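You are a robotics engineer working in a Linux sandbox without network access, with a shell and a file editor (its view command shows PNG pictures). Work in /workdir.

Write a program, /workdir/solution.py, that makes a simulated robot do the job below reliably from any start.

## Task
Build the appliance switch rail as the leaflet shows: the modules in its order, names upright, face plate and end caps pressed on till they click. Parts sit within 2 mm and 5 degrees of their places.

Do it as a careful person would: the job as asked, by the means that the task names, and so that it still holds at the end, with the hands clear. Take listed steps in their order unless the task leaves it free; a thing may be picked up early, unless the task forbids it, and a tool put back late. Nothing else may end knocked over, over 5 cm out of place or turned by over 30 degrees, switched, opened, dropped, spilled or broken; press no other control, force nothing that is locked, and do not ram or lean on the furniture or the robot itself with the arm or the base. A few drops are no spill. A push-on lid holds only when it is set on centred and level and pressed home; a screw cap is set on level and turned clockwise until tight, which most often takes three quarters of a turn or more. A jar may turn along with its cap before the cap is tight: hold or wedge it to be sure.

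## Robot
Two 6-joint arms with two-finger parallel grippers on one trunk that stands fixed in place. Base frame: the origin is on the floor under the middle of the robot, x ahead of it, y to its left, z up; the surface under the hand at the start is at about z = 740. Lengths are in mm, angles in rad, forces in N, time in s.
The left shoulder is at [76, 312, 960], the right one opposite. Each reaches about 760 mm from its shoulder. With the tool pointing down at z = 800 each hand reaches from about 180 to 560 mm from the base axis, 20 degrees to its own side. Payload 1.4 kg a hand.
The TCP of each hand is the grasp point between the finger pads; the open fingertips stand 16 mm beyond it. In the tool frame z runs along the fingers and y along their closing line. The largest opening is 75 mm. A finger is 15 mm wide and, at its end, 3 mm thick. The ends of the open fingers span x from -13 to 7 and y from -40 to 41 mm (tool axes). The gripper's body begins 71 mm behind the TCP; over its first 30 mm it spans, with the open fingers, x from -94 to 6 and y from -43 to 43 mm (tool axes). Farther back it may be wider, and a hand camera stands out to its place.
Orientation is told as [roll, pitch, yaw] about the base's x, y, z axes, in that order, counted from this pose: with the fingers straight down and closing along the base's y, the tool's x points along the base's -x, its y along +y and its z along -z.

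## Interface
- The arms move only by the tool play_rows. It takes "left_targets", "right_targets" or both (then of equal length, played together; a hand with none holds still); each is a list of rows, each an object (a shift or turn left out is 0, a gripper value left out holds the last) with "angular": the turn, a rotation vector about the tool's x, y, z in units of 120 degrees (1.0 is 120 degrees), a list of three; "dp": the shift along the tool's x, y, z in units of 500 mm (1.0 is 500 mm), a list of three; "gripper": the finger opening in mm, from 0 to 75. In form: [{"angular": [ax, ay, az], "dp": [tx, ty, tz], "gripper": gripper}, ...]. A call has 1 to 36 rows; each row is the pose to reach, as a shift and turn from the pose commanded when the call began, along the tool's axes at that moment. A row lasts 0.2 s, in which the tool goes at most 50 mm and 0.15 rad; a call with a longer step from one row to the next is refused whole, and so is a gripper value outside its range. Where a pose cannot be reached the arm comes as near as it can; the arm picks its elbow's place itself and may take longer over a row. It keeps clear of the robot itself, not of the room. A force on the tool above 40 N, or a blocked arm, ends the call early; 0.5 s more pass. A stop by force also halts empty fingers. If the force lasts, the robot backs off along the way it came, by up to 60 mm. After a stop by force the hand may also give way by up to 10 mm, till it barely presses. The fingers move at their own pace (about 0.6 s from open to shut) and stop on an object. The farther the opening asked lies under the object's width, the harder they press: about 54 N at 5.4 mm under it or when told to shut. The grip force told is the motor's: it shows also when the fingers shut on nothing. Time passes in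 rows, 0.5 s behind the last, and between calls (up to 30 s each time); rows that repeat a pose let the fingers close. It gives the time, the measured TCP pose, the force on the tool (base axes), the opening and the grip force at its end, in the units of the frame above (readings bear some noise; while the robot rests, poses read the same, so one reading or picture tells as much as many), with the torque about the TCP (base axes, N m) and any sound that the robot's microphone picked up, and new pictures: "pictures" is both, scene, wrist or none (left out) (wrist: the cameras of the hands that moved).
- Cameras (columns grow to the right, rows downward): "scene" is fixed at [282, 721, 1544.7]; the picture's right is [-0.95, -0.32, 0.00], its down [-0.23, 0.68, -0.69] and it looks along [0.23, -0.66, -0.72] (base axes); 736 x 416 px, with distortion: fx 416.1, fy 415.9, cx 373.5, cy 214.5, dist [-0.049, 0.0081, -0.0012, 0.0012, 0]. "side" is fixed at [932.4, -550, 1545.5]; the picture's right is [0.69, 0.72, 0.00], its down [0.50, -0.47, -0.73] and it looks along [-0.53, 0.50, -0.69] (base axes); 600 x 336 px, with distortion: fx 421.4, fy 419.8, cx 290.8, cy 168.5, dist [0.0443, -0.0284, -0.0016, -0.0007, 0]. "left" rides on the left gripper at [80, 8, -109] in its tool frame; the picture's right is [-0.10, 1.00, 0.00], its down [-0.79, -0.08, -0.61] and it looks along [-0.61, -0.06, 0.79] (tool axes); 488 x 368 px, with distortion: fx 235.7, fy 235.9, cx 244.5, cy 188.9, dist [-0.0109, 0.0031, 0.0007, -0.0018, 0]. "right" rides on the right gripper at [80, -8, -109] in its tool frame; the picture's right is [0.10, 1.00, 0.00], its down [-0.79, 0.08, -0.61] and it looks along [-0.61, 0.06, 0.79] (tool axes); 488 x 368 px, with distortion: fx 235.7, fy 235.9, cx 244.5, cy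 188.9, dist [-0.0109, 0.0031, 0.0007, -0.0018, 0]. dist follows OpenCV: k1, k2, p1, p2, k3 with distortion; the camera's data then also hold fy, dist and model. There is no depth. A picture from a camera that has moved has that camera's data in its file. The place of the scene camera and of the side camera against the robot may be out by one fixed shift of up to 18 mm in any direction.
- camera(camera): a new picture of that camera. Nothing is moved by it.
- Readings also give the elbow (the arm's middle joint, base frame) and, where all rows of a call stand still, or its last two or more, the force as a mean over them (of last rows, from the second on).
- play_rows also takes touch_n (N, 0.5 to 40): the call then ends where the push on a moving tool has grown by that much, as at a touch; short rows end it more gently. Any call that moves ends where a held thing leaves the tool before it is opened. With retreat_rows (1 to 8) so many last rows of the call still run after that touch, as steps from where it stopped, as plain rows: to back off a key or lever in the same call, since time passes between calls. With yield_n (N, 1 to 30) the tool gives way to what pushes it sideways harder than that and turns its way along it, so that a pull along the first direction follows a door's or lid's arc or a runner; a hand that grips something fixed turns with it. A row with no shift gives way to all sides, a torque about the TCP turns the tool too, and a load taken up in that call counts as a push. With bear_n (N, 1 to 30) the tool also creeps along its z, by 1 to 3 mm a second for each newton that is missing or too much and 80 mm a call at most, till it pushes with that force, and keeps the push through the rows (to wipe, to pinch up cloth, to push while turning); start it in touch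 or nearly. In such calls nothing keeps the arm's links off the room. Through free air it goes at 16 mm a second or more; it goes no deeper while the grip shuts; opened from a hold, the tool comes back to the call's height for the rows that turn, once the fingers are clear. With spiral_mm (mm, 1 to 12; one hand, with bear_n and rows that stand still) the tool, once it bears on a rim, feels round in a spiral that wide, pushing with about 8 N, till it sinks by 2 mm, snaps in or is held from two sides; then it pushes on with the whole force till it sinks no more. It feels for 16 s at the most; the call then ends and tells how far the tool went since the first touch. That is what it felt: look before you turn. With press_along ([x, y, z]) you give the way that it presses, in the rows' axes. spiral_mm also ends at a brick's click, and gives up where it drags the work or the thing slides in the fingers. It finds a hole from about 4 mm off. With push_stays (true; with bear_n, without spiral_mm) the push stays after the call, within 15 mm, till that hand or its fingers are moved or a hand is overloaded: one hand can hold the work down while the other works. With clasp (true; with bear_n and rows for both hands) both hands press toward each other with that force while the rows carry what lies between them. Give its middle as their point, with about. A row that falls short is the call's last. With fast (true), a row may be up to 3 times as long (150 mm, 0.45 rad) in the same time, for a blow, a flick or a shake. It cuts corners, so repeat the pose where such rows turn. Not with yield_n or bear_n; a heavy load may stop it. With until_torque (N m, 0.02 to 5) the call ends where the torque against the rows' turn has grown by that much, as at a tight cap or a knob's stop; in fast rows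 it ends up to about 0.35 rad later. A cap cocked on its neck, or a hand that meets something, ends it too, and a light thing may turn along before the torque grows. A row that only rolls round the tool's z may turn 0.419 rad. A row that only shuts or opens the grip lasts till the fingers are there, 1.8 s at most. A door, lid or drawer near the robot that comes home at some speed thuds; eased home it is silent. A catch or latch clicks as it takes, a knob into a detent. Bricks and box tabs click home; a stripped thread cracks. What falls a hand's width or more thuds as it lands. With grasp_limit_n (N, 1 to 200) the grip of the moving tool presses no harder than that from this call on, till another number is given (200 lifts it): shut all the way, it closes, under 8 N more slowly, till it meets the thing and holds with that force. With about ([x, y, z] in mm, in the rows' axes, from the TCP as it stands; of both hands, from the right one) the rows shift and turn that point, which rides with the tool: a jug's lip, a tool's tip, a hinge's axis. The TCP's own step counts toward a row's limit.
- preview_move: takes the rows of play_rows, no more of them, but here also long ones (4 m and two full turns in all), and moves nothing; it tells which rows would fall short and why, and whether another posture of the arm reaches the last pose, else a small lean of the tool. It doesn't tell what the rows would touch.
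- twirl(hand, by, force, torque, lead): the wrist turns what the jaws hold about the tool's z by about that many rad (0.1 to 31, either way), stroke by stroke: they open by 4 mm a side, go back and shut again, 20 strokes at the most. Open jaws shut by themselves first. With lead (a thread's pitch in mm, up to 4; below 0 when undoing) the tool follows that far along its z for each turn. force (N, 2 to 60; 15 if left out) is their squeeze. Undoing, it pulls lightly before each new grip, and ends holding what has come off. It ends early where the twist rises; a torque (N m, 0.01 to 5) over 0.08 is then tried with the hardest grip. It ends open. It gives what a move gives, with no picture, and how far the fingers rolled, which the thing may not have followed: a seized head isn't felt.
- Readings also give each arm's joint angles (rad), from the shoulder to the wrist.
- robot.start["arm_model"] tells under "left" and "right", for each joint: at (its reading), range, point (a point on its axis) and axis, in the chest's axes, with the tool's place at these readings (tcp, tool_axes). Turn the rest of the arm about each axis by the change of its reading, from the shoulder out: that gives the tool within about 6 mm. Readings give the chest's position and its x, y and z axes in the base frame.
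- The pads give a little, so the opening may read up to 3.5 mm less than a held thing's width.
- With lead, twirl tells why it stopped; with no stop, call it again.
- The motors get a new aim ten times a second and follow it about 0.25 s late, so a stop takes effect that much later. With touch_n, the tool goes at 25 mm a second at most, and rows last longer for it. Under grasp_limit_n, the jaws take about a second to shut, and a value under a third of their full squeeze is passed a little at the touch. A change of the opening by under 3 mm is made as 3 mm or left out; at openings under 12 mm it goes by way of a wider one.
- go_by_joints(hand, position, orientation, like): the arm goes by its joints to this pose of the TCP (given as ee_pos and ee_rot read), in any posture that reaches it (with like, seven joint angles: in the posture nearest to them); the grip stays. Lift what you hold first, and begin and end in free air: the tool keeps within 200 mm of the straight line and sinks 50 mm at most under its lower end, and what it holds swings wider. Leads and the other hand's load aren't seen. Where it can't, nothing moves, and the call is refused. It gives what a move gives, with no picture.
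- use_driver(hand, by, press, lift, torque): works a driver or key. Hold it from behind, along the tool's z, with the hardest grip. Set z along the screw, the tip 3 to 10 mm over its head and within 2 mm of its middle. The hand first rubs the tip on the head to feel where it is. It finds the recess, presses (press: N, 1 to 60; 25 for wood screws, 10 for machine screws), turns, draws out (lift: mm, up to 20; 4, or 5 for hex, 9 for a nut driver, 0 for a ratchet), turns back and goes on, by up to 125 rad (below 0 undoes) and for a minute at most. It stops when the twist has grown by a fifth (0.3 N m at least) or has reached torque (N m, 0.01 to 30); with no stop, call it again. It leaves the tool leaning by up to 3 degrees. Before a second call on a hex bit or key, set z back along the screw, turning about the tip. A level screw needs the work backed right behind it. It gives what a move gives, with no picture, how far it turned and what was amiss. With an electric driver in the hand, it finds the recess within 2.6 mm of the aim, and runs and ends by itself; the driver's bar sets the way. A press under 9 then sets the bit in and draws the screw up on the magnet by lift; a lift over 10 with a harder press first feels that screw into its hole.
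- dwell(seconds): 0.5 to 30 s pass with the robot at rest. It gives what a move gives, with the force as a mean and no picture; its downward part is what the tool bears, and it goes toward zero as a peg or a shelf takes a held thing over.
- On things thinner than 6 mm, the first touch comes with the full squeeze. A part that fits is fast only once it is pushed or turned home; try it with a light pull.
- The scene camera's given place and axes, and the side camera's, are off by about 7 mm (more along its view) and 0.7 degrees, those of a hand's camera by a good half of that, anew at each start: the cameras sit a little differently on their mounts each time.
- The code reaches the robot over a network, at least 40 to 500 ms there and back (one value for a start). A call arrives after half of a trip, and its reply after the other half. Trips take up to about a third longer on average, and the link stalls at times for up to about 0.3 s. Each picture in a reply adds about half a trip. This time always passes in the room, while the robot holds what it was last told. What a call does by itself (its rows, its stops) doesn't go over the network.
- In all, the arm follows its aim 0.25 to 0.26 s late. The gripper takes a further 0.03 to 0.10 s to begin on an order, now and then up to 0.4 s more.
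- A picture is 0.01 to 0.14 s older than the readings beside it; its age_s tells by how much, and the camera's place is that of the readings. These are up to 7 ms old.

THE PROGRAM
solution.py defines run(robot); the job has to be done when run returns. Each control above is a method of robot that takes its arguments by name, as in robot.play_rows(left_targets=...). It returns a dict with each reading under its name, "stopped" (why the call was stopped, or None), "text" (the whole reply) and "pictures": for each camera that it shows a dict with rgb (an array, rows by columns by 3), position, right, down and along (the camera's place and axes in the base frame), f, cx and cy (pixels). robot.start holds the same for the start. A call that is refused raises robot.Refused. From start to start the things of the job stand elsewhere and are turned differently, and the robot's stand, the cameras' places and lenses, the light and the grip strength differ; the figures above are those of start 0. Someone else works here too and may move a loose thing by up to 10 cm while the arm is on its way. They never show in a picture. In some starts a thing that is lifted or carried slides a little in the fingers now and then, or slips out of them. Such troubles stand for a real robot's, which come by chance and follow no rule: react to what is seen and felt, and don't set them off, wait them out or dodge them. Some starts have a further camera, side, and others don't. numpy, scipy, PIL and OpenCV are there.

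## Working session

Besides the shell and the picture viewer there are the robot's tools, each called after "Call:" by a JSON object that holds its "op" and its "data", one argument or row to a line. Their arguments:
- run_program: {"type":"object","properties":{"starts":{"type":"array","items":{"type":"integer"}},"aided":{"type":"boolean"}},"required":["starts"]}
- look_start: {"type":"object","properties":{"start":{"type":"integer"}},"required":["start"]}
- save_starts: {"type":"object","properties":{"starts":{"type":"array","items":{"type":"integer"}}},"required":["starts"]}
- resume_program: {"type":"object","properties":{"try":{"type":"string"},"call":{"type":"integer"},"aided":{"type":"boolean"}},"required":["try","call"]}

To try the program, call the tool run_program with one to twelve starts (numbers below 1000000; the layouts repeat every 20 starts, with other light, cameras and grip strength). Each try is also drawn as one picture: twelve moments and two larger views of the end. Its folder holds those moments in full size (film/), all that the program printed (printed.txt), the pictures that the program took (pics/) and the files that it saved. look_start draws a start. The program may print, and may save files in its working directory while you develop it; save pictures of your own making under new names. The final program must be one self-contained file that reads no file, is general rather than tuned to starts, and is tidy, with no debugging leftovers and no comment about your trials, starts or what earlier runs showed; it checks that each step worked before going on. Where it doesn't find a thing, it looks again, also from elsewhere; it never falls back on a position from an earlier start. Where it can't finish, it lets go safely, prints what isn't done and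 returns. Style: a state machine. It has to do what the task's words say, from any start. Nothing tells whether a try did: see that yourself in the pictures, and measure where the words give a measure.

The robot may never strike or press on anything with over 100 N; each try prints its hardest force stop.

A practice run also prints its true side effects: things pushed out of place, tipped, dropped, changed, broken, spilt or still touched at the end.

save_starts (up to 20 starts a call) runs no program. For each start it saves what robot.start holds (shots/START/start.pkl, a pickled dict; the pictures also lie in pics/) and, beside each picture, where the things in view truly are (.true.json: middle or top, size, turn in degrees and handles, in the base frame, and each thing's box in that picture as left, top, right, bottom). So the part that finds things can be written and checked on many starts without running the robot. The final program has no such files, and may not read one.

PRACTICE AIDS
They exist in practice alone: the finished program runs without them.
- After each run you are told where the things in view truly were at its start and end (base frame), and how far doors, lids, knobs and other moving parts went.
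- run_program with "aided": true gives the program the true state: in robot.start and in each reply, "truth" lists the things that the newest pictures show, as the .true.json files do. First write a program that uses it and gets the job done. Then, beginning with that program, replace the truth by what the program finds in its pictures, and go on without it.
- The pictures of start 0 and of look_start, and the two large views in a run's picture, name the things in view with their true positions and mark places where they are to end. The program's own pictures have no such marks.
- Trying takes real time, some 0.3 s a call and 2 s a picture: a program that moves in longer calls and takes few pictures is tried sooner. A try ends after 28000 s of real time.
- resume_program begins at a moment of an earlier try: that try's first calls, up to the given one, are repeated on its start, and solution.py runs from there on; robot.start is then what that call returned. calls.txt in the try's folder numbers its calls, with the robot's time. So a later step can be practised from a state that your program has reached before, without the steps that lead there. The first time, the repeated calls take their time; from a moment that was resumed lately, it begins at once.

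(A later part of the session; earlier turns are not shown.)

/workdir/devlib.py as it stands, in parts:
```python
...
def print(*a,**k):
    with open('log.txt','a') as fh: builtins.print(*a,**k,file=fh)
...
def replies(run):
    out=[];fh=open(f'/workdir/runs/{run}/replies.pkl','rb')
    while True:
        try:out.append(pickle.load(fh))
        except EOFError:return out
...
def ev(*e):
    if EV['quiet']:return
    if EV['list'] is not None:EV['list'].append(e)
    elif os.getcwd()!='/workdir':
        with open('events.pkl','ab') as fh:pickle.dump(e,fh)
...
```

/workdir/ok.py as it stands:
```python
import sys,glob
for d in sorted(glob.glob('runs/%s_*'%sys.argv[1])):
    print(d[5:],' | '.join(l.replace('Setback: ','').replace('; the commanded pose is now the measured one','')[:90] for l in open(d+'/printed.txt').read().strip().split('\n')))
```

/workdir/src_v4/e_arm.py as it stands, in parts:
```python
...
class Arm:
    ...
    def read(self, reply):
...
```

Call:
{"op": "run_program", "data": {
  "starts": [8112,8113,8114,8115,8116,8117,8118,8119,8120,8121,8122,8123]
}}

```text
start 8112: the program ran to its end; ended at 530 s after 303 calls; force stops 0; side effects: none; picture: runs/060_start8112/film.png
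truly, at the start (base frame, mm): module grid middle [571.0, 45.0, 768.0], turned -90.0 degrees; red hob module middle [493.0, -225.0, 774.0], turned -90.0 degrees; white fuse module middle [493.0, 250.0, 774.0], turned -90.0 degrees; blue fridge module middle [568.0, 415.0, 774.0], turned -90.0 degrees; white fuse module middle [493.0, 380.0, 774.0], turned -90.0 degrees; yellow hood module middle [493.0, 315.0, 774.0], turned -90.0 degrees; white fuse module middle [568.0, -325.0, 774.0], turned -90.0 degrees; green washer module middle [493.0, -160.0, 774.0], turned -90.0 degrees; white fuse module middle [493.0, -290.0, 774.0], turned -90.0 degrees; face plate middle [656.0, 45.0, 767.0], turned -90.0 degrees; end cap middle [493.0, 445.0, 766.0], turned -90.0 degrees; end cap middle [493.0, -355.0, 766.0], turned -90.0 degrees; aluminium trough middle [484.0, 56.0, 769.0], turned -90.0 degrees; switch kit board middle [568.0, 45.0, 751.0], turned -90.0 degrees
truly, at the end (base frame, mm): module grid middle [484.0, 46.0, 786.0], turned -90.0 degrees; red hob module middle [483.0, 144.0, 788.0], turned -90.0 degrees; white fuse module middle [483.0, 60.0, 788.0], turned -90.0 degrees; blue fridge module middle [483.0, 88.0, 788.0], turned -90.0 degrees; white fuse module middle [483.0, 116.0, 788.0], turned -90.0 degrees; yellow hood module middle [483.0, 32.0, 788.0], turned -90.0 degrees; white fuse module middle [484.0, -52.0, 788.0], turned -90.0 degrees; green washer module middle [484.0, -24.0, 788.0], turned -90.0 degrees; white fuse module middle [484.0, 4.0, 788.0], turned -90.0 degrees; face plate middle [484.0, 46.0, 793.0], turned -90.0 degrees; end cap middle [483.0, 184.0, 790.0], turned -90.0 degrees; end cap middle [484.0, -92.0, 791.0], turned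 -90.0 degrees; aluminium trough middle [484.0, 56.0, 769.0], turned -90.0 degrees; switch kit board middle [568.0, 45.0, 751.0], turned -90.0 degrees
truly, parts that move: laser bracket slides from 0 (shut) to 160 (open) mm: -0 at the start, -0 to -0 on the way, -0 at the end; laser pole crank turns from 0 (shut) to 2880 (open) degrees: -0 at the start, -0 to -0 on the way, -0 at the end
Setback: the left hand doesn't get into place with the face plate
Setback: the right hand doesn't get into place with the end cap
The rail is built. Not seen clearly in place: end cap.

start 8113: the program ran to its end; ended at 585 s after 332 calls; force stops 0; side effects: none; picture: runs/060_start8113/film.png
truly, at the start (base frame, mm): module grid middle [571.0, 45.0, 768.0], turned -90.0 degrees; red hob module middle [493.0, -225.0, 774.0], turned -90.0 degrees; white fuse module middle [493.0, 250.0, 774.0], turned -90.0 degrees; blue fridge module middle [568.0, 415.0, 774.0], turned -90.0 degrees; white fuse module middle [493.0, 380.0, 774.0], turned -90.0 degrees; yellow hood module middle [493.0, 315.0, 774.0], turned -90.0 degrees; white fuse module middle [568.0, -325.0, 774.0], turned -90.0 degrees; green washer module middle [493.0, -160.0, 774.0], turned -90.0 degrees; white fuse module middle [493.0, -290.0, 774.0], turned -90.0 degrees; face plate middle [656.0, 45.0, 767.0], turned -90.0 degrees; end cap middle [493.0, 445.0, 766.0], turned -90.0 degrees; end cap middle [493.0, -355.0, 766.0], turned -90.0 degrees; aluminium trough middle [484.0, 56.0, 769.0], turned -90.0 degrees; switch kit board middle [568.0, 45.0, 751.0], turned -90.0 degrees
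truly, at the end (base frame, mm): module grid middle [484.0, 44.0, 786.0], turned -90.0 degrees; red hob module middle [484.0, 142.0, 788.0], turned -90.0 degrees; white fuse module middle [484.0, 114.0, 788.0], turned -90.0 degrees; blue fridge module middle [484.0, 86.0, 788.0], turned -90.0 degrees; white fuse module middle [484.0, 58.0, 788.0], turned -90.0 degrees; yellow hood module middle [484.0, 30.0, 788.0], turned -90.0 degrees; white fuse module middle [484.0, -54.0, 788.0], turned -90.0 degrees; green washer module middle [484.0, -26.0, 788.0], turned -90.0 degrees; white fuse module middle [484.0, 2.0, 788.0], turned -90.0 degrees; face plate middle [484.0, 45.0, 793.0], turned -90.0 degrees; end cap middle [484.0, 183.0, 790.0], turned -90.0 degrees; end cap middle [484.0, -93.0, 790.0], turned -91.0 degrees; aluminium trough middle [484.0, 55.0, 769.0], turned -90.0 degrees; switch kit board middle [568.0, 45.0, 751.0], turned -90.0 degrees
truly, parts that move: laser bracket slides from 0 (shut) to 160 (open) mm: -0 at the start, -0 to -0 on the way, -0 at the end; laser pole crank turns from 0 (shut) to 2880 (open) degrees: -0 at the start, -0 to -0 on the way, -0 at the end
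Setback: the right hand doesn't get into place with the fuse
The rail is built.

start 8114: the program ran to its end; ended at 594 s after 323 calls; force stops 0; side effects: none; picture: runs/060_start8114/film.png
truly, at the start (base frame, mm): module grid middle [571.0, 45.0, 768.0], turned -90.0 degrees; red hob module middle [493.0, -225.0, 774.0], turned -90.0 degrees; white fuse module middle [493.0, 250.0, 774.0], turned -90.0 degrees; blue fridge module middle [568.0, 415.0, 774.0], turned -90.0 degrees; white fuse module middle [493.0, 380.0, 774.0], turned -90.0 degrees; yellow hood module middle [493.0, 315.0, 774.0], turned -90.0 degrees; white fuse module middle [568.0, -325.0, 774.0], turned -90.0 degrees; green washer module middle [493.0, -160.0, 774.0], turned -90.0 degrees; white fuse module middle [493.0, -290.0, 774.0], turned -90.0 degrees; face plate middle [656.0, 45.0, 767.0], turned -90.0 degrees; end cap middle [493.0, 445.0, 766.0], turned -90.0 degrees; end cap middle [493.0, -355.0, 766.0], turned -90.0 degrees; aluminium trough middle [484.0, 56.0, 769.0], turned -90.0 degrees; switch kit board middle [568.0, 45.0, 751.0], turned -90.0 degrees
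truly, at the end (base frame, mm): module grid middle [484.0, 45.0, 786.0], turned -90.0 degrees; red hob module middle [483.0, 143.0, 788.0], turned -90.0 degrees; white fuse module middle [484.0, 59.0, 788.0], turned -90.0 degrees; blue fridge module middle [483.0, 87.0, 788.0], turned -90.0 degrees; white fuse module middle [483.0, 115.0, 788.0], turned -90.0 degrees; yellow hood module middle [484.0, 31.0, 788.0], turned -90.0 degrees; white fuse module middle [484.0, -53.0, 788.0], turned -90.0 degrees; green washer module middle [484.0, -25.0, 788.0], turned -90.0 degrees; white fuse module middle [484.0, 3.0, 788.0], turned -90.0 degrees; face plate middle [484.0, 45.0, 793.0], turned -90.0 degrees; end cap middle [483.0, 183.0, 790.0], turned -90.0 degrees; end cap middle [484.0, -93.0, 790.0], turned -90.0 degrees; aluminium trough middle [484.0, 56.0, 769.0], turned -90.0 degrees; switch kit board middle [568.0, 45.0, 751.0], turned -90.0 degrees
truly, parts that move: laser bracket slides from 0 (shut) to 160 (open) mm: -0 at the start, -0 to -0 on the way, -0 at the end; laser pole crank turns from 0 (shut) to 2880 (open) degrees: -0 at the start, -0 to -0 on the way, -0 at the end
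Setback: the yellow module isn't where it was
Setback: the left hand doesn't get into place with the face plate
The rail is built.

start 8115: the program ran to its end; ended at 550 s after 290 calls; force stops 0; side effects: none; picture: runs/060_start8115/film.png
truly, at the start (base frame, mm): module grid middle [571.0, 45.0, 768.0], turned -90.0 degrees; red hob module middle [493.0, -225.0, 774.0], turned -90.0 degrees; white fuse module middle [493.0, 250.0, 774.0], turned -90.0 degrees; blue fridge module middle [568.0, 415.0, 774.0], turned -90.0 degrees; white fuse module middle [493.0, 380.0, 774.0], turned -90.0 degrees; yellow hood module middle [493.0, 315.0, 774.0], turned -90.0 degrees; white fuse module middle [568.0, -325.0, 774.0], turned -90.0 degrees; green washer module middle [493.0, -160.0, 774.0], turned -90.0 degrees; white fuse module middle [493.0, -290.0, 774.0], turned -90.0 degrees; face plate middle [656.0, 45.0, 767.0], turned -90.0 degrees; end cap middle [493.0, 445.0, 766.0], turned -90.0 degrees; end cap middle [493.0, -355.0, 766.0], turned -90.0 degrees; aluminium trough middle [484.0, 56.0, 769.0], turned -90.0 degrees; switch kit board middle [568.0, 45.0, 751.0], turned -90.0 degrees
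truly, at the end (base frame, mm): module grid middle [484.0, 45.0, 786.0], turned -90.0 degrees; red hob module middle [484.0, 143.0, 788.0], turned -90.0 degrees; white fuse module middle [483.0, 59.0, 788.0], turned -90.0 degrees; blue fridge module middle [483.0, 87.0, 788.0], turned -90.0 degrees; white fuse module middle [484.0, 115.0, 788.0], turned -90.0 degrees; yellow hood module middle [483.0, 31.0, 788.0], turned -90.0 degrees; white fuse module middle [483.0, -53.0, 788.0], turned -90.0 degrees; green washer module middle [483.0, -25.0, 788.0], turned -90.0 degrees; white fuse module middle [483.0, 3.0, 788.0], turned -90.0 degrees; face plate middle [483.0, 45.0, 793.0], turned -90.0 degrees; end cap middle [483.0, 183.0, 790.0], turned -91.0 degrees; end cap middle [483.0, -93.0, 790.0], turned -91.0 degrees; aluminium trough middle [483.0, 56.0, 769.0], turned -90.0 degrees; switch kit board middle [568.0, 45.0, 751.0], turned -90.0 degrees
truly, parts that move: laser bracket slides from 0 (shut) to 160 (open) mm: -0 at the start, -0 to -0 on the way, -0 at the end; laser pole crank turns from 0 (shut) to 2880 (open) degrees: -0 at the start, -0 to -0 on the way, -0 at the end
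Setback: the fuse isn't where it was
Setback: the face plate didn't go in
The rail is built.

start 8116: the program ran to its end; ended at 552 s after 300 calls; force stops 0; side effects: none; picture: runs/060_start8116/film.png
truly, at the start (base frame, mm): module grid middle [571.0, 45.0, 768.0], turned -90.0 degrees; red hob module middle [493.0, -225.0, 774.0], turned -90.0 degrees; white fuse module middle [493.0, 250.0, 774.0], turned -90.0 degrees; blue fridge module middle [568.0, 415.0, 774.0], turned -90.0 degrees; white fuse module middle [493.0, 380.0, 774.0], turned -90.0 degrees; yellow hood module middle [493.0, 315.0, 774.0], turned -90.0 degrees; white fuse module middle [568.0, -325.0, 774.0], turned -90.0 degrees; green washer module middle [493.0, -160.0, 774.0], turned -90.0 degrees; white fuse module middle [493.0, -290.0, 774.0], turned -90.0 degrees; face plate middle [656.0, 45.0, 767.0], turned -90.0 degrees; end cap middle [493.0, 445.0, 766.0], turned -90.0 degrees; end cap middle [493.0, -355.0, 766.0], turned -90.0 degrees; aluminium trough middle [484.0, 56.0, 769.0], turned -90.0 degrees; switch kit board middle [568.0, 45.0, 751.0], turned -90.0 degrees
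truly, at the end (base frame, mm): module grid middle [484.0, 45.0, 786.0], turned -90.0 degrees; red hob module middle [483.0, 144.0, 788.0], turned -90.0 degrees; white fuse module middle [483.0, 60.0, 788.0], turned -90.0 degrees; blue fridge module middle [483.0, 88.0, 788.0], turned -90.0 degrees; white fuse module middle [483.0, 116.0, 788.0], turned -90.0 degrees; yellow hood module middle [484.0, 32.0, 788.0], turned -90.0 degrees; white fuse module middle [484.0, -53.0, 788.0], turned -90.0 degrees; green washer module middle [484.0, -25.0, 788.0], turned -90.0 degrees; white fuse module middle [484.0, 3.0, 788.0], turned -90.0 degrees; face plate middle [483.0, 45.0, 793.0], turned -90.0 degrees; end cap middle [483.0, 183.0, 790.0], turned -90.0 degrees; end cap middle [484.0, -93.0, 790.0], turned -90.0 degrees; aluminium trough middle [483.0, 56.0, 769.0], turned -90.0 degrees; switch kit board middle [568.0, 45.0, 751.0], turned -90.0 degrees
truly, parts that move: laser bracket slides from 0 (shut) to 160 (open) mm: -0 at the start, -0 to -0 on the way, -0 at the end; laser pole crank turns from 0 (shut) to 2880 (open) degrees: -0 at the start, -0 to -0 on the way, -0 at the end
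Setback: the red module isn't where it was
The rail is built.

start 8117: the program ran to its end; ended at 544 s after 322 calls; force stops 0; side effects: none; picture: runs/060_start8117/film.png
truly, at the start (base frame, mm): module grid middle [571.0, 45.0, 768.0], turned -90.0 degrees; red hob module middle [493.0, -225.0, 774.0], turned -90.0 degrees; white fuse module middle [493.0, 250.0, 774.0], turned -90.0 degrees; blue fridge module middle [568.0, 415.0, 774.0], turned -90.0 degrees; white fuse module middle [493.0, 380.0, 774.0], turned -90.0 degrees; yellow hood module middle [493.0, 315.0, 774.0], turned -90.0 degrees; white fuse module middle [568.0, -325.0, 774.0], turned -90.0 degrees; green washer module middle [493.0, -160.0, 774.0], turned -90.0 degrees; white fuse module middle [493.0, -290.0, 774.0], turned -90.0 degrees; face plate middle [656.0, 45.0, 767.0], turned -90.0 degrees; end cap middle [493.0, 445.0, 766.0], turned -90.0 degrees; end cap middle [493.0, -355.0, 766.0], turned -90.0 degrees; aluminium trough middle [484.0, 56.0, 769.0], turned -90.0 degrees; switch kit board middle [568.0, 45.0, 751.0], turned -90.0 degrees
truly, at the end (base frame, mm): module grid middle [484.0, 45.0, 786.0], turned -90.0 degrees; red hob module middle [484.0, 143.0, 788.0], turned -90.0 degrees; white fuse module middle [483.0, 59.0, 788.0], turned -90.0 degrees; blue fridge module middle [483.0, 87.0, 788.0], turned -90.0 degrees; white fuse module middle [483.0, 115.0, 788.0], turned -90.0 degrees; yellow hood module middle [483.0, 31.0, 788.0], turned -90.0 degrees; white fuse module middle [483.0, -53.0, 788.0], turned -90.0 degrees; green washer module middle [483.0, -25.0, 788.0], turned -90.0 degrees; white fuse module middle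 [483.0, 3.0, 788.0], turned -90.0 degrees; face plate middle [484.0, 45.0, 793.0], turned -90.0 degrees; end cap middle [484.0, 183.0, 790.0], turned -89.0 degrees; end cap middle [483.0, -93.0, 790.0], turned -90.0 degrees; aluminium trough middle [484.0, 56.0, 769.0], turned -90.0 degrees; switch kit board middle [568.0, 45.0, 751.0], turned -90.0 degrees
truly, parts that move: laser bracket slides from 0 (shut) to 160 (open) mm: -0 at the start, -0 to -0 on the way, -0 at the end; laser pole crank turns from 0 (shut) to 2880 (open) degrees: -0 at the start, -0 to -0 on the way, -0 at the end
The rail is built.

start 8118: the program ran to its end; ended at 587 s after 336 calls; force stops 0; side effects: none; picture: runs/060_start8118/film.png
truly, at the start (base frame, mm): module grid middle [571.0, 45.0, 768.0], turned -90.0 degrees; red hob module middle [493.0, -225.0, 774.0], turned -90.0 degrees; white fuse module middle [493.0, 250.0, 774.0], turned -90.0 degrees; blue fridge module middle [568.0, 415.0, 774.0], turned -90.0 degrees; white fuse module middle [493.0, 380.0, 774.0], turned -90.0 degrees; yellow hood module middle [493.0, 315.0, 774.0], turned -90.0 degrees; white fuse module middle [568.0, -325.0, 774.0], turned -90.0 degrees; green washer module middle [493.0, -160.0, 774.0], turned -90.0 degrees; white fuse module middle [493.0, -290.0, 774.0], turned -90.0 degrees; face plate middle [656.0, 45.0, 767.0], turned -90.0 degrees; end cap middle [493.0, 445.0, 766.0], turned -90.0 degrees; end cap middle [493.0, -355.0, 766.0], turned -90.0 degrees; aluminium trough middle [484.0, 56.0, 769.0], turned -90.0 degrees; switch kit board middle [568.0, 45.0, 751.0], turned -90.0 degrees
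truly, at the end (base frame, mm): module grid middle [484.0, 44.0, 786.0], turned -90.0 degrees; red hob module middle [484.0, 142.0, 788.0], turned -90.0 degrees; white fuse module middle [483.0, 58.0, 788.0], turned -90.0 degrees; blue fridge module middle [484.0, 86.0, 788.0], turned -90.0 degrees; white fuse module middle [484.0, 114.0, 788.0], turned -90.0 degrees; yellow hood module middle [483.0, 30.0, 788.0], turned -90.0 degrees; white fuse module middle [483.0, -54.0, 788.0], turned -90.0 degrees; green washer module middle [483.0, -26.0, 788.0], turned -90.0 degrees; white fuse module middle [483.0, 2.0, 788.0], turned -90.0 degrees; face plate middle [484.0, 44.0, 793.0], turned -90.0 degrees; end cap middle [484.0, 182.0, 790.0], turned -90.0 degrees; end cap middle [483.0, -94.0, 790.0], turned -91.0 degrees; aluminium trough middle [484.0, 55.0, 769.0], turned -90.0 degrees; switch kit board middle [568.0, 45.0, 751.0], turned -90.0 degrees
truly, parts that move: laser bracket slides from 0 (shut) to 160 (open) mm: -0 at the start, -0 to -0 on the way, -0 at the end; laser pole crank turns from 0 (shut) to 2880 (open) degrees: -0 at the start, -0 to -0 on the way, -0 at the end
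Setback: the green module isn't where it was
The rail is built.

start 8119: the program ran to its end; ended at 641 s after 294 calls; force stops 0; side effects: none; picture: runs/060_start8119/film.png
truly, at the start (base frame, mm): module grid middle [571.0, 45.0, 768.0], turned -90.0 degrees; red hob module middle [493.0, -225.0, 774.0], turned -90.0 degrees; white fuse module middle [493.0, 250.0, 774.0], turned -90.0 degrees; blue fridge module middle [568.0, 415.0, 774.0], turned -90.0 degrees; white fuse module middle [493.0, 380.0, 774.0], turned -90.0 degrees; yellow hood module middle [493.0, 315.0, 774.0], turned -90.0 degrees; white fuse module middle [568.0, -325.0, 774.0], turned -90.0 degrees; green washer module middle [493.0, -160.0, 774.0], turned -90.0 degrees; white fuse module middle [493.0, -290.0, 774.0], turned -90.0 degrees; face plate middle [656.0, 45.0, 767.0], turned -90.0 degrees; end cap middle [493.0, 445.0, 766.0], turned -90.0 degrees; end cap middle [493.0, -355.0, 766.0], turned -90.0 degrees; aluminium trough middle [484.0, 56.0, 769.0], turned -90.0 degrees; switch kit board middle [568.0, 45.0, 751.0], turned -90.0 degrees
truly, at the end (base frame, mm): module grid middle [484.0, 45.0, 786.0], turned -90.0 degrees; red hob module middle [484.0, 143.0, 788.0], turned -90.0 degrees; white fuse module middle [484.0, 59.0, 788.0], turned -90.0 degrees; blue fridge module middle [484.0, 87.0, 788.0], turned -90.0 degrees; white fuse module middle [484.0, 115.0, 788.0], turned -90.0 degrees; yellow hood module middle [484.0, 31.0, 788.0], turned -90.0 degrees; white fuse module middle [484.0, -53.0, 788.0], turned -90.0 degrees; green washer module middle [484.0, -25.0, 788.0], turned -90.0 degrees; white fuse module middle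 [484.0, 3.0, 788.0], turned -90.0 degrees; face plate middle [484.0, 45.0, 793.0], turned -90.0 degrees; end cap middle [484.0, 183.0, 790.0], turned -90.0 degrees; end cap middle [484.0, -93.0, 790.0], turned -90.0 degrees; aluminium trough middle [484.0, 56.0, 769.0], turned -90.0 degrees; switch kit board middle [568.0, 45.0, 751.0], turned -90.0 degrees
truly, parts that move: laser bracket slides from 0 (shut) to 160 (open) mm: -0 at the start, -0 to -0 on the way, -0 at the end; laser pole crank turns from 0 (shut) to 2880 (open) degrees: -0 at the start, -0 to -0 on the way, -0 at the end
Setback: the green module isn't where it was
The rail is built.

start 8120: the program ran to its end; ended at 648 s after 326 calls; force stops 0; side effects: none; picture: runs/060_start8120/film.png
truly, at the start (base frame, mm): module grid middle [571.0, 45.0, 768.0], turned -90.0 degrees; red hob module middle [493.0, -225.0, 774.0], turned -90.0 degrees; white fuse module middle [493.0, 250.0, 774.0], turned -90.0 degrees; blue fridge module middle [568.0, 415.0, 774.0], turned -90.0 degrees; white fuse module middle [493.0, 380.0, 774.0], turned -90.0 degrees; yellow hood module middle [493.0, 315.0, 774.0], turned -90.0 degrees; white fuse module middle [568.0, -325.0, 774.0], turned -90.0 degrees; green washer module middle [493.0, -160.0, 774.0], turned -90.0 degrees; white fuse module middle [493.0, -290.0, 774.0], turned -90.0 degrees; face plate middle [656.0, 45.0, 767.0], turned -90.0 degrees; end cap middle [493.0, 445.0, 766.0], turned -90.0 degrees; end cap middle [493.0, -355.0, 766.0], turned -90.0 degrees
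truly, at the end (base frame, mm): module grid middle [484.0, 45.0, 786.0], turned -90.0 degrees; red hob module middle [484.0, 144.0, 788.0], turned -90.0 degrees; white fuse module middle [484.0, 60.0, 788.0], turned -90.0 degrees; blue fridge module middle [484.0, 88.0, 788.0], turned -90.0 degrees; white fuse module middle [484.0, 116.0, 788.0], turned -90.0 degrees; yellow hood module middle [483.0, 32.0, 788.0], turned -90.0 degrees; white fuse module middle [483.0, -52.0, 788.0], turned -90.0 degrees; green washer module middle [484.0, -24.0, 788.0], turned -90.0 degrees; white fuse module middle [483.0, 4.0, 788.0], turned -90.0 degrees; face plate middle [484.0, 45.0, 793.0], turned -90.0 degrees; end cap middle [484.0, 183.0, 790.0], turned -90.0 degrees; end cap middle [483.0, -93.0, 790.0], turned -91.0 degrees; aluminium trough middle [484.0, 56.0, 769.0], turned -90.0 degrees; switch kit board middle [568.0, 45.0, 751.0], turned -90.0 degrees
truly, parts that move: laser bracket slides from 0 (shut) to 160 (open) mm: -0 at the start, -0 to -0 on the way, -0 at the end; laser pole crank turns from 0 (shut) to 2880 (open) degrees: -0 at the start, -0 to -0 on the way, -0 at the end
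Setback: the left hand doesn't get into place with the face plate
The rail is built.

start 8121: the program ran to its end; ended at 662 s after 330 calls; force stops 0; side effects: none; picture: runs/060_start8121/film.png
truly, at the start (base frame, mm): module grid middle [571.0, 45.0, 768.0], turned -90.0 degrees; red hob module middle [493.0, -225.0, 774.0], turned -90.0 degrees; white fuse module middle [493.0, 250.0, 774.0], turned -90.0 degrees; blue fridge module middle [568.0, 415.0, 774.0], turned -90.0 degrees; white fuse module middle [493.0, 380.0, 774.0], turned -90.0 degrees; yellow hood module middle [493.0, 315.0, 774.0], turned -90.0 degrees; white fuse module middle [568.0, -325.0, 774.0], turned -90.0 degrees; green washer module middle [493.0, -160.0, 774.0], turned -90.0 degrees; white fuse module middle [493.0, -290.0, 774.0], turned -90.0 degrees; face plate middle [656.0, 45.0, 767.0], turned -90.0 degrees; end cap middle [493.0, 445.0, 766.0], turned -90.0 degrees; end cap middle [493.0, -355.0, 766.0], turned -90.0 degrees
truly, at the end (base frame, mm): module grid middle [483.0, 45.0, 786.0], turned -90.0 degrees; red hob module middle [483.0, 143.0, 788.0], turned -90.0 degrees; white fuse module middle [483.0, 115.0, 788.0], turned -90.0 degrees; blue fridge module middle [483.0, 87.0, 788.0], turned -90.0 degrees; white fuse module middle [483.0, 59.0, 788.0], turned -90.0 degrees; yellow hood module middle [483.0, 31.0, 788.0], turned -90.0 degrees; white fuse module middle [483.0, -53.0, 788.0], turned -90.0 degrees; green washer module middle [483.0, -25.0, 788.0], turned -90.0 degrees; white fuse module middle [483.0, 3.0, 788.0], turned -90.0 degrees; face plate middle [483.0, 45.0, 793.0], turned -90.0 degrees; end cap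 middle [483.0, 183.0, 790.0], turned -89.0 degrees; end cap middle [483.0, -93.0, 790.0], turned -90.0 degrees; aluminium trough middle [483.0, 56.0, 769.0], turned -90.0 degrees; switch kit board middle [568.0, 45.0, 751.0], turned -90.0 degrees
truly, parts that move: laser bracket slides from 0 (shut) to 160 (open) mm: -0 at the start, -0 to -0 on the way, -0 at the end; laser pole crank turns from 0 (shut) to 2880 (open) degrees: -0 at the start, -0 to -0 on the way, -0 at the end
Setback: the left hand doesn't get into place with the blue module
Setback: the fuse isn't where it was
The rail is built.

start 8122: the program ran to its end; ended at 596 s after 296 calls; force stops 0; side effects: none; picture: runs/060_start8122/film.png
truly, at the start (base frame, mm): module grid middle [571.0, 45.0, 768.0], turned -90.0 degrees; red hob module middle [493.0, -225.0, 774.0], turned -90.0 degrees; white fuse module middle [493.0, 250.0, 774.0], turned -90.0 degrees; blue fridge module middle [568.0, 415.0, 774.0], turned -90.0 degrees; white fuse module middle [493.0, 380.0, 774.0], turned -90.0 degrees; yellow hood module middle [493.0, 315.0, 774.0], turned -90.0 degrees; white fuse module middle [568.0, -325.0, 774.0], turned -90.0 degrees; green washer module middle [493.0, -160.0, 774.0], turned -90.0 degrees; white fuse module middle [493.0, -290.0, 774.0], turned -90.0 degrees; face plate middle [656.0, 45.0, 767.0], turned -90.0 degrees; end cap middle [493.0, 445.0, 766.0], turned -90.0 degrees; end cap middle [493.0, -355.0, 766.0], turned -90.0 degrees; aluminium trough middle [484.0, 56.0, 769.0], turned -90.0 degrees; switch kit board middle [568.0, 45.0, 751.0], turned -90.0 degrees
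truly, at the end (base frame, mm): module grid middle [484.0, 45.0, 786.0], turned -90.0 degrees; red hob module middle [484.0, 143.0, 788.0], turned -90.0 degrees; white fuse module middle [484.0, 59.0, 788.0], turned -90.0 degrees; blue fridge module middle [484.0, 87.0, 788.0], turned -90.0 degrees; white fuse module middle [484.0, 115.0, 788.0], turned -90.0 degrees; yellow hood module middle [484.0, 31.0, 788.0], turned -90.0 degrees; white fuse module middle [484.0, -53.0, 788.0], turned -90.0 degrees; green washer module middle [484.0, -25.0, 788.0], turned -90.0 degrees; white fuse module middle [484.0, 3.0, 788.0], turned -90.0 degrees; face plate middle [484.0, 45.0, 793.0], turned -90.0 degrees; end cap middle [483.0, 183.0, 790.0], turned -90.0 degrees; end cap middle [484.0, -93.0, 790.0], turned -90.0 degrees; aluminium trough middle [484.0, 56.0, 769.0], turned -90.0 degrees; switch kit board middle [568.0, 45.0, 751.0], turned -90.0 degrees
truly, parts that move: laser bracket slides from 0 (shut) to 160 (open) mm: -0 at the start, -0 to -0 on the way, -0 at the end; laser pole crank turns from 0 (shut) to 2880 (open) degrees: -0 at the start, -0 to -0 on the way, -0 at the end
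Setback: the green module isn't where it was
The rail is built.

start 8123: the program ran to its end; ended at 524 s after 312 calls; force stops 0; side effects: none; picture: runs/060_start8123/film.png
truly, at the start (base frame, mm): module grid middle [571.0, 45.0, 768.0], turned -90.0 degrees; red hob module middle [493.0, -225.0, 774.0], turned -90.0 degrees; white fuse module middle [493.0, 250.0, 774.0], turned -90.0 degrees; blue fridge module middle [568.0, 415.0, 774.0], turned -90.0 degrees; white fuse module middle [493.0, 380.0, 774.0], turned -90.0 degrees; yellow hood module middle [493.0, 315.0, 774.0], turned -90.0 degrees; white fuse module middle [568.0, -325.0, 774.0], turned -90.0 degrees; green washer module middle [493.0, -160.0, 774.0], turned -90.0 degrees; white fuse module middle [493.0, -290.0, 774.0], turned -90.0 degrees; face plate middle [656.0, 45.0, 767.0], turned -90.0 degrees; end cap middle [493.0, 445.0, 766.0], turned -90.0 degrees; end cap middle [493.0, -355.0, 766.0], turned -90.0 degrees; aluminium trough middle [484.0, 56.0, 769.0], turned -90.0 degrees; switch kit board middle [568.0, 45.0, 751.0], turned -90.0 degrees
truly, at the end (base frame, mm): module grid middle [484.0, 46.0, 786.0], turned -90.0 degrees; red hob module middle [484.0, 144.0, 788.0], turned -90.0 degrees; white fuse module middle [484.0, 60.0, 788.0], turned -90.0 degrees; blue fridge module middle [484.0, 88.0, 788.0], turned -90.0 degrees; white fuse module middle [484.0, 116.0, 788.0], turned -90.0 degrees; yellow hood module middle [484.0, 32.0, 788.0], turned -90.0 degrees; white fuse module middle [484.0, -52.0, 788.0], turned -90.0 degrees; green washer module middle [484.0, -24.0, 788.0], turned -90.0 degrees; white fuse module middle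 [484.0, 4.0, 788.0], turned -90.0 degrees; face plate middle [484.0, 46.0, 793.0], turned -90.0 degrees; end cap middle [484.0, 184.0, 790.0], turned -89.0 degrees; end cap middle [484.0, -92.0, 790.0], turned -90.0 degrees; aluminium trough middle [484.0, 56.0, 769.0], turned -90.0 degrees; switch kit board middle [568.0, 45.0, 751.0], turned -90.0 degrees
truly, parts that move: laser bracket slides from 0 (shut) to 160 (open) mm: -0 at the start, -0 to -0 on the way, -0 at the end; laser pole crank turns from 0 (shut) to 2880 (open) degrees: -0 at the start, -0 to -0 on the way, -0 at the end
The rail is built.
```

```bash
cd /workdir && python ok.py 060 | cut -c1-220; head -5 runs/060_start8112/calls.txt | cut -c1-200; for d in runs/060_*; do echo $d clicks $(grep -ci click $d/calls.txt) thuds $(grep -ci thud $d/calls.txt) left $(grep -ci "left the tool" $d/calls.txt); done; ls runs/060_start8112/pics | tail -4; ls runs/060_start8112/film; python - <<'E'
import cv2,glob,numpy as np
ims=[]
for d in sorted(glob.glob('runs/060_*')):
    f=sorted(glob.glob(d+'/pics/*.png'),key=lambda f:int(f.split('/')[-1].split('_')[0]))[-1]
    im=cv2.rotate(cv2.imread(f),cv2.ROTATE_180);im=(255*(im/255.)**.7).astype(np.uint8)[150:340]
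    im=cv2.resize(im,None,fx=1.3,fy=1.3,interpolation=cv2.INTER_CUBIC);cv2.putText(im,d[-4:],(4,20),0,.7,(0,255,255),2);ims.append(im)
cv2.imwrite('tmp/m.jpg',np.vstack([np.hstack(ims[i:i+3]) for i in range(0,12,3)]),[1,92])
E
```

```text
060_start8112 the left hand doesn't get into place with the face plate | the right hand doesn't get into place with the end cap | The rail is built. Not seen clearly in place: end cap.
060_start8113 the right hand doesn't get into place with the fuse | The rail is built.
060_start8114 the yellow module isn't where it was | the left hand doesn't get into place with the face plate | The rail is built.
060_start8115 the fuse isn't where it was | the face plate didn't go in | The rail is built.
060_start8116 the red module isn't where it was | The rail is built.
060_start8117 The rail is built.
060_start8118 the green module isn't where it was | The rail is built.
060_start8119 the green module isn't where it was | The rail is built.
060_start8120 the left hand doesn't get into place with the face plate | The rail is built.
060_start8121 the left hand doesn't get into place with the blue module | the fuse isn't where it was | The rail is built.
060_start8122 the green module isn't where it was | The rail is built.
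060_start8123 The rail is built.
1 3.7 s play_rows
2 4.6 s go_by_joints
3 7.5 s play_rows
4 7.7 s camera
5 10.4 s play_rows
runs/060_start8112 clicks 0 thuds 0 left 0
runs/060_start8113 clicks 0 thuds 0 left 0
runs/060_start8114 clicks 0 thuds 0 left 0
runs/060_start8115 clicks 0 thuds 0 left 0
runs/060_start8116 clicks 0 thuds 0 left 0
runs/060_start8117 clicks 0 thuds 0 left 0
runs/060_start8118 clicks 0 thuds 0 left 0
runs/060_start8119 clicks 0 thuds 0 left 0
runs/060_start8120 clicks 0 thuds 0 left 0
runs/060_start8121 clicks 0 thuds 0 left 0
runs/060_start8122 clicks 0 thuds 0 left 0
runs/060_start8123 clicks 0 thuds 0 left 0
341_right.json
341_right.png
343_right.json
343_right.png
00_0s.png
01_24s.png
02_60s.png
03_84s.png
04_115s.png
05_148s.png
06_186s.png
07_232s.png
08_289s.png
09_344s.png
10_433s.png
11_530s.png
```

View /workdir/tmp/m.jpg

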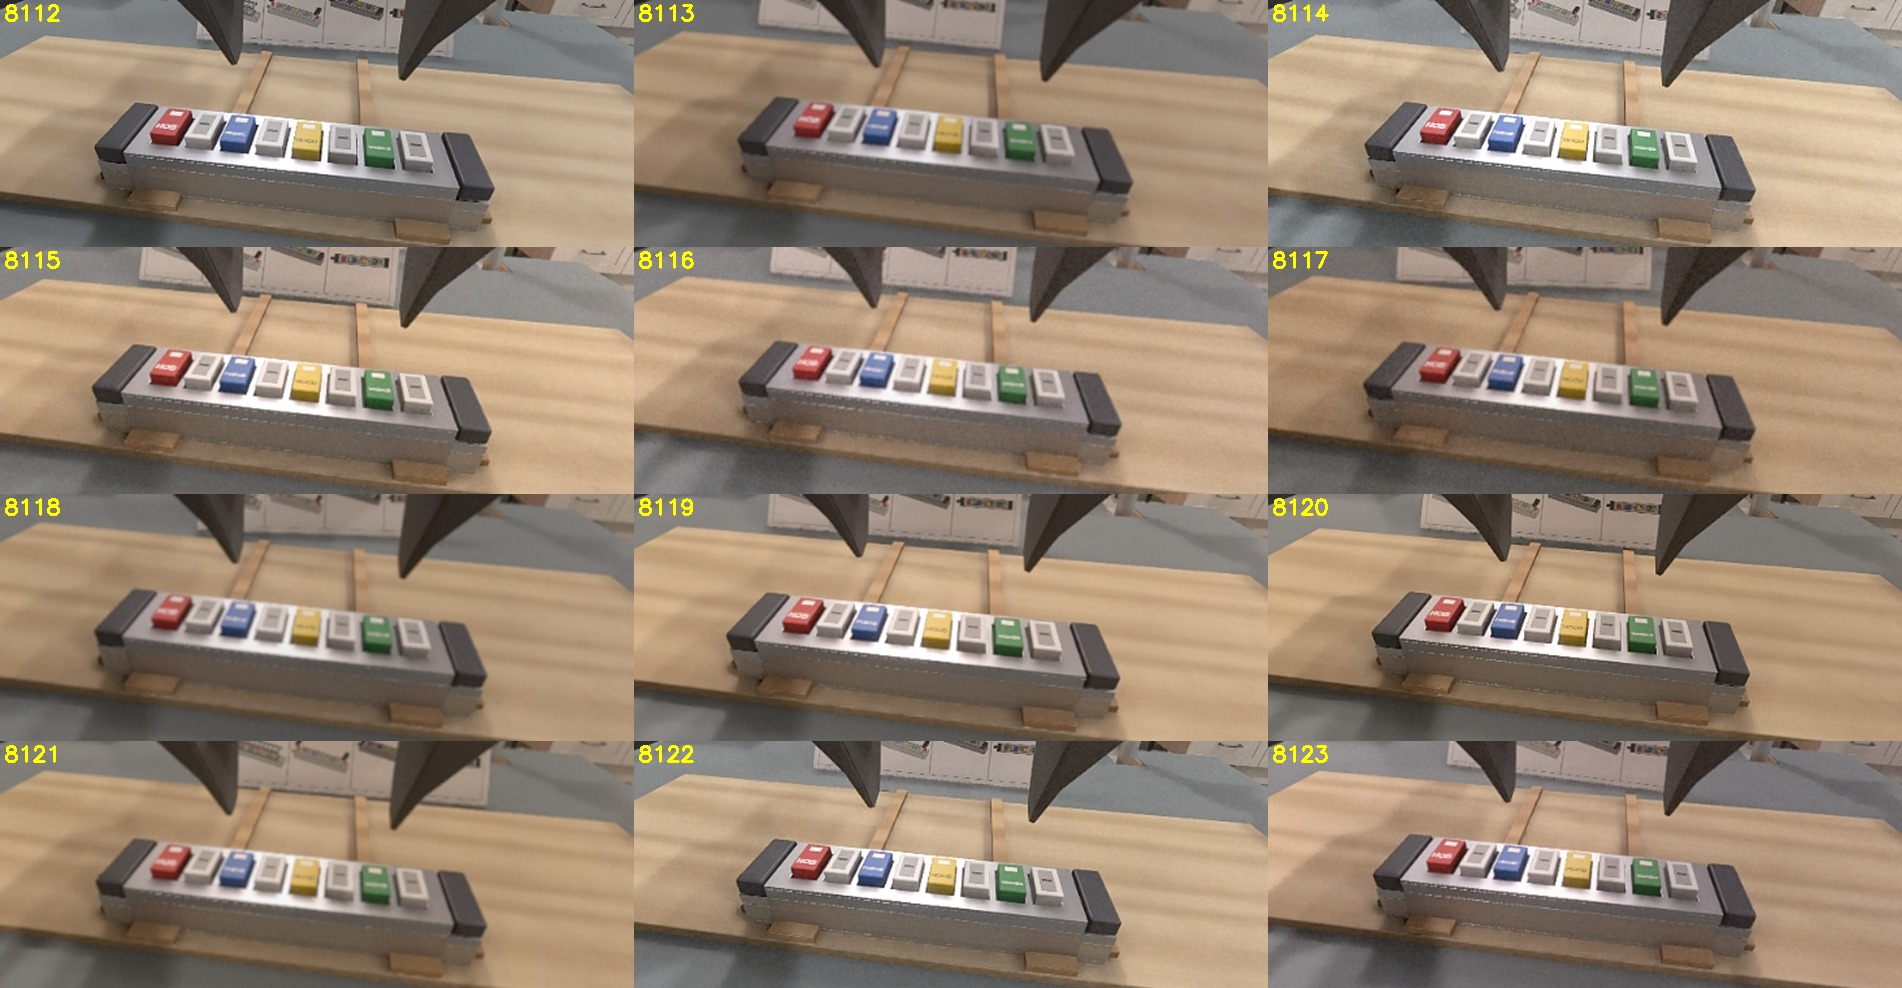

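View /workdir/runs/060_start8112/film.png

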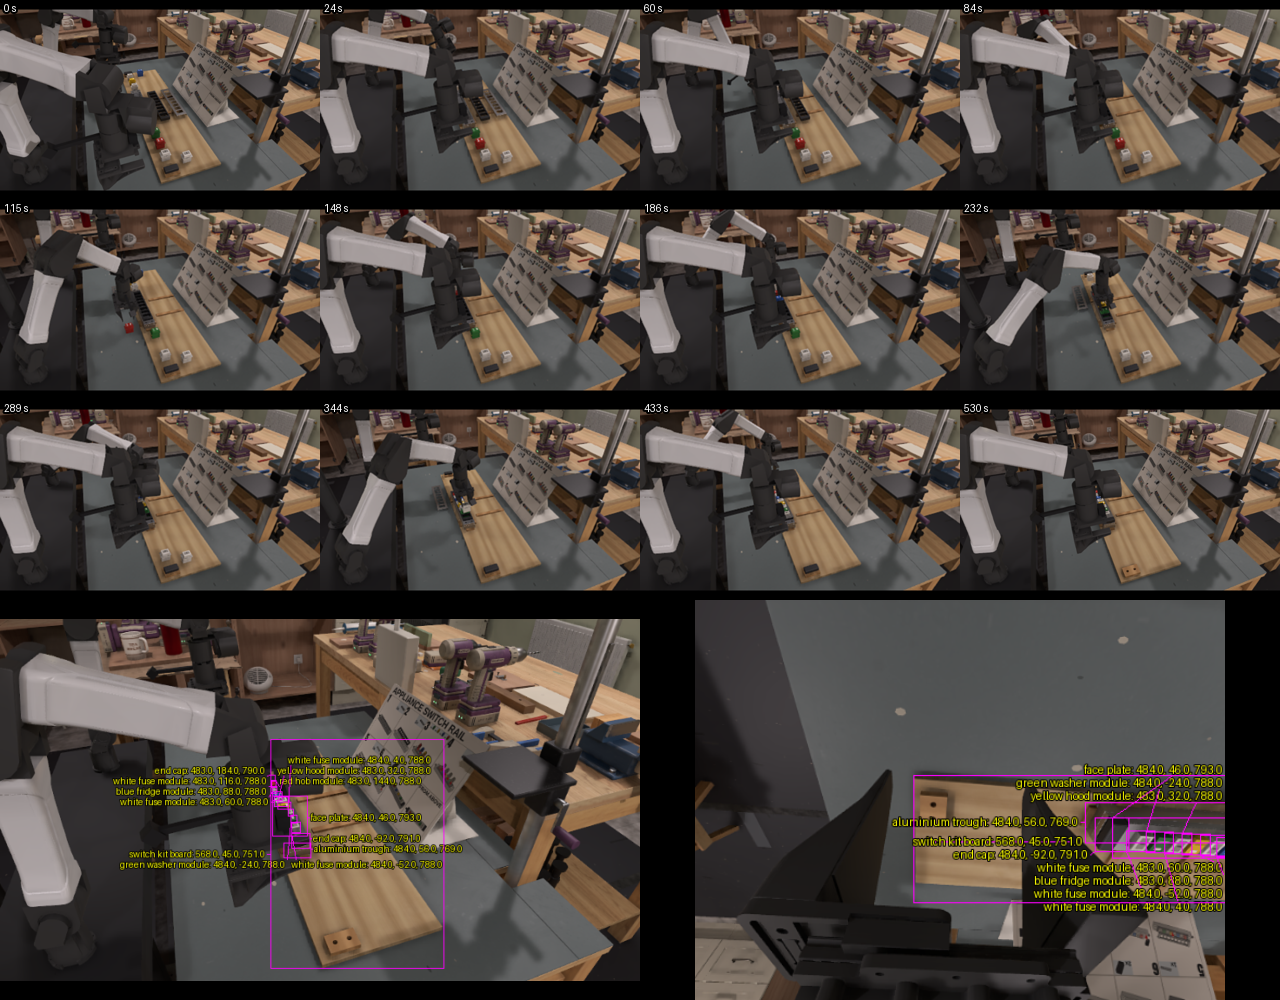

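```bash
cd /workdir && tail -32 runs/060_start8112/calls.txt | tr '\n' ';'; echo; grep -n -i "click" src/e_arm.py; python - <<'E'
import cv2,glob,numpy as np
rows=[]
for d in ['runs/060_start8112','runs/060_start8114']:
    fs=sorted(glob.glob(d+'/pics/*.png'),key=lambda f:int(f.split('/')[-1].split('_')[0]))
    ims=[]
    for f in fs[-6:]:
        im=cv2.rotate(cv2.imread(f),cv2.ROTATE_180);im=(255*(im/255.)**.6).astype(np.uint8)
        im=im[205:335,300:430] if f==fs[-1] else im[100:330,130:360]
        im=cv2.resize(im,(325,325),interpolation=cv2.INTER_CUBIC);cv2.putText(im,d[-4:]+' '+f.split('/')[-1][:-4],(4,16),0,.5,(0,255,255),1);ims.append(im)
    rows.append(np.hstack(ims))
cv2.imwrite('tmp/m.jpg',np.vstack(rows),[1,92])
E
```

```text
272 479.9 s play_rows;273 480.1 s camera;274 482.4 s play_rows;275 482.6 s camera;276 484.4 s play_rows;277 484.6 s camera;278 486.3 s play_rows;279 486.5 s camera;280 488.1 s play_rows;281 488.3 s camera;282 489.8 s play_rows;283 491.7 s play_rows;284 493.2 s play_rows;285 493.4 s camera;286 495.5 s play_rows;287 495.6 s camera;288 497.3 s play_rows;289 497.5 s camera;290 499.2 s play_rows;291 503.3 s play_rows;292 503.5 s camera;293 505.5 s play_rows;294 505.6 s camera;295 513.9 s play_rows;296 517.0 s play_rows;297 517.1 s camera;298 518.9 s play_rows;299 520.8 s play_rows;300 521.0 s camera;301 526.0 s play_rows;302 526.2 s camera;303 530.0 s play_rows;
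40:        self.held, self.adrift, self.clicks = None, True, 0
126:                self.clicks += line.count("snap") - line.count("pop")
```

View /workdir/tmp/m.jpg

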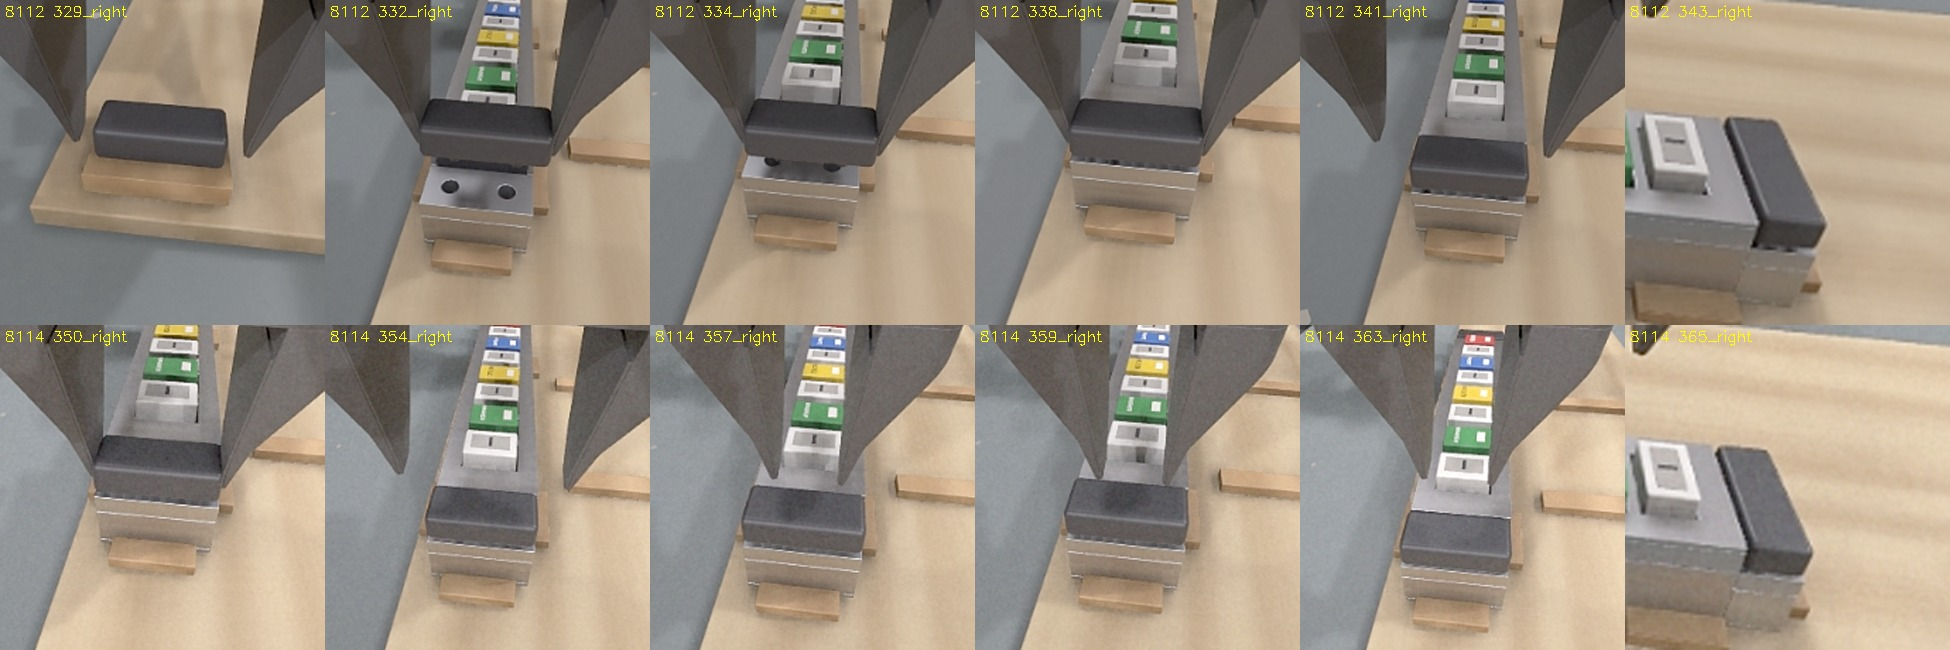

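```bash
cd /workdir && sed -n 108,135p src/e_arm.py; python - <<'E'
import glob,pickle,re,os,collections
from devlib import replies
n=0;rows=[]
for f in sorted(glob.glob('runs/*/log.txt')):
    L=open(f).read().split('\n');state=None;ev=[]
    for l in L:
        m=re.match(r'## (\w+) call (\d+) t=\S+ ?(.*)',l)
        if m:state=m.group(1),m.group(3)
        if 'heard' in l and ('snap' in l or 'pop' in l):ev.append((state,'snap' if 'snap' in l else 'pop', 'pop' in l))
    for s,k,p in ev:rows.append((s,k))
    odd=[e for e in ev if e[0] and e[0][0]!='press' or e[2]]
    if odd and os.path.exists(f.replace('log.txt','replies.pkl')):
        t={}
        try:
            for _,_,_,r in replies(f.split('/')[1]):
                for x in r.get('truth') or []:
                    if 'cap' in x['name'] or 'plate' in x['name']:t[x['name'],x['centre'][1]>0]=(x['centre'],x['tilt'],x['foot_top_z'])
        except Exception as e:t=e
        print(f.split('/')[1],odd,t)
print(collections.Counter(rows))
E
```

```text
        T, self.jacobian = self.forward(self.links + self.error[:6])
        self.tool = pose(self.error[12:15]) @ T @ from_twist(self.error[15:21] + self.error[21:])

    @property
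    def camera(self):
        return self.tool @ self.mount

    def camera_jacobian(self):
        """Twist of the camera in its own frame for a change of each error term."""
        to_tool = adjoint(pose(R=self.tool[:3, :3].T))
        joints = to_tool @ self.jacobian
        return adjoint(inverse(self.mount)) @ np.hstack([joints, -joints * self.load, to_tool[:, :3], np.eye(6), np.eye(6)])

    def call(self, control, **arguments):
        """Calls the robot and listens: a part snaps when it latches and pops when it comes loose."""
        reply = control(**arguments)
        for line in reply["text"].split("\n"):
            if line.startswith("heard"):
                self.clicks += line.count("snap") - line.count("pop")
        return reply

    def read(self, reply):
        roll, pitch, yaw = np.degrees(reply[self.side + "_ee_rot"])
        self.reading = pose(reply[self.side + "_ee_pos"]) @ turn(Z, yaw) @ turn(Y, pitch) @ turn(X, roll) @ DOWN
        self.q = self.solve(self.reading, np.array(reply[self.side + "_joint angles"])[JOINTS])[0]
        stretch = self.ordered - self.q - self.sag
        self.load = stretch - np.clip(stretch, -self.lag, self.lag)
        self.opening = reply[self.side + "_grip_width"]
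023_start307 [(('fit', 'end cap'), 'snap', False), (('fit', 'end cap'), 'snap', False)] {}
023_start308 [(('fit', 'end cap'), 'snap', False)] {}
023_start309 [(('fit', 'end cap'), 'snap', False), (('fit', 'end cap'), 'snap', False)] {}
023_start310 [(('fit', 'end cap'), 'snap', False), (('fit', 'end cap'), 'snap', False)] {}
023_start311 [(('fit', 'end cap'), 'snap', False), (('fit', 'end cap'), 'snap', False)] {}
023_start312 [(('fit', 'end cap'), 'snap', False)] {}
023_start314 [(('fit', 'end cap'), 'snap', False), (('fit', 'end cap'), 'snap', False)] {}
023_start315 [(('fit', 'end cap'), 'snap', False), (('fit', 'end cap'), 'snap', False)] {}
023_start316 [(('fit', 'end cap'), 'snap', False)] {}
023_start317 [(('fit', 'end cap'), 'snap', False)] {}
023_start318 [(('fit', 'end cap'), 'snap', False)] {}
023_start319 [(('fit', 'end cap'), 'snap', False)] {}
024_start401 [(('press', 'end cap'), 'pop', True)] {}
025_start421 [(('press', 'end cap'), 'pop', True)] {}
030_start601 [(('release', 'end cap'), 'snap', False)] {}
030_start604 [(('release', 'end cap'), 'snap', False)] {}
Counter({(('press', 'end cap'), 'snap'): 134, (('press', 'face plate'), 'snap'): 80, (('fit', 'end cap'), 'snap'): 18, (('press', 'end cap'), 'pop'): 2, (('release', 'end cap'), 'snap'): 2})
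```

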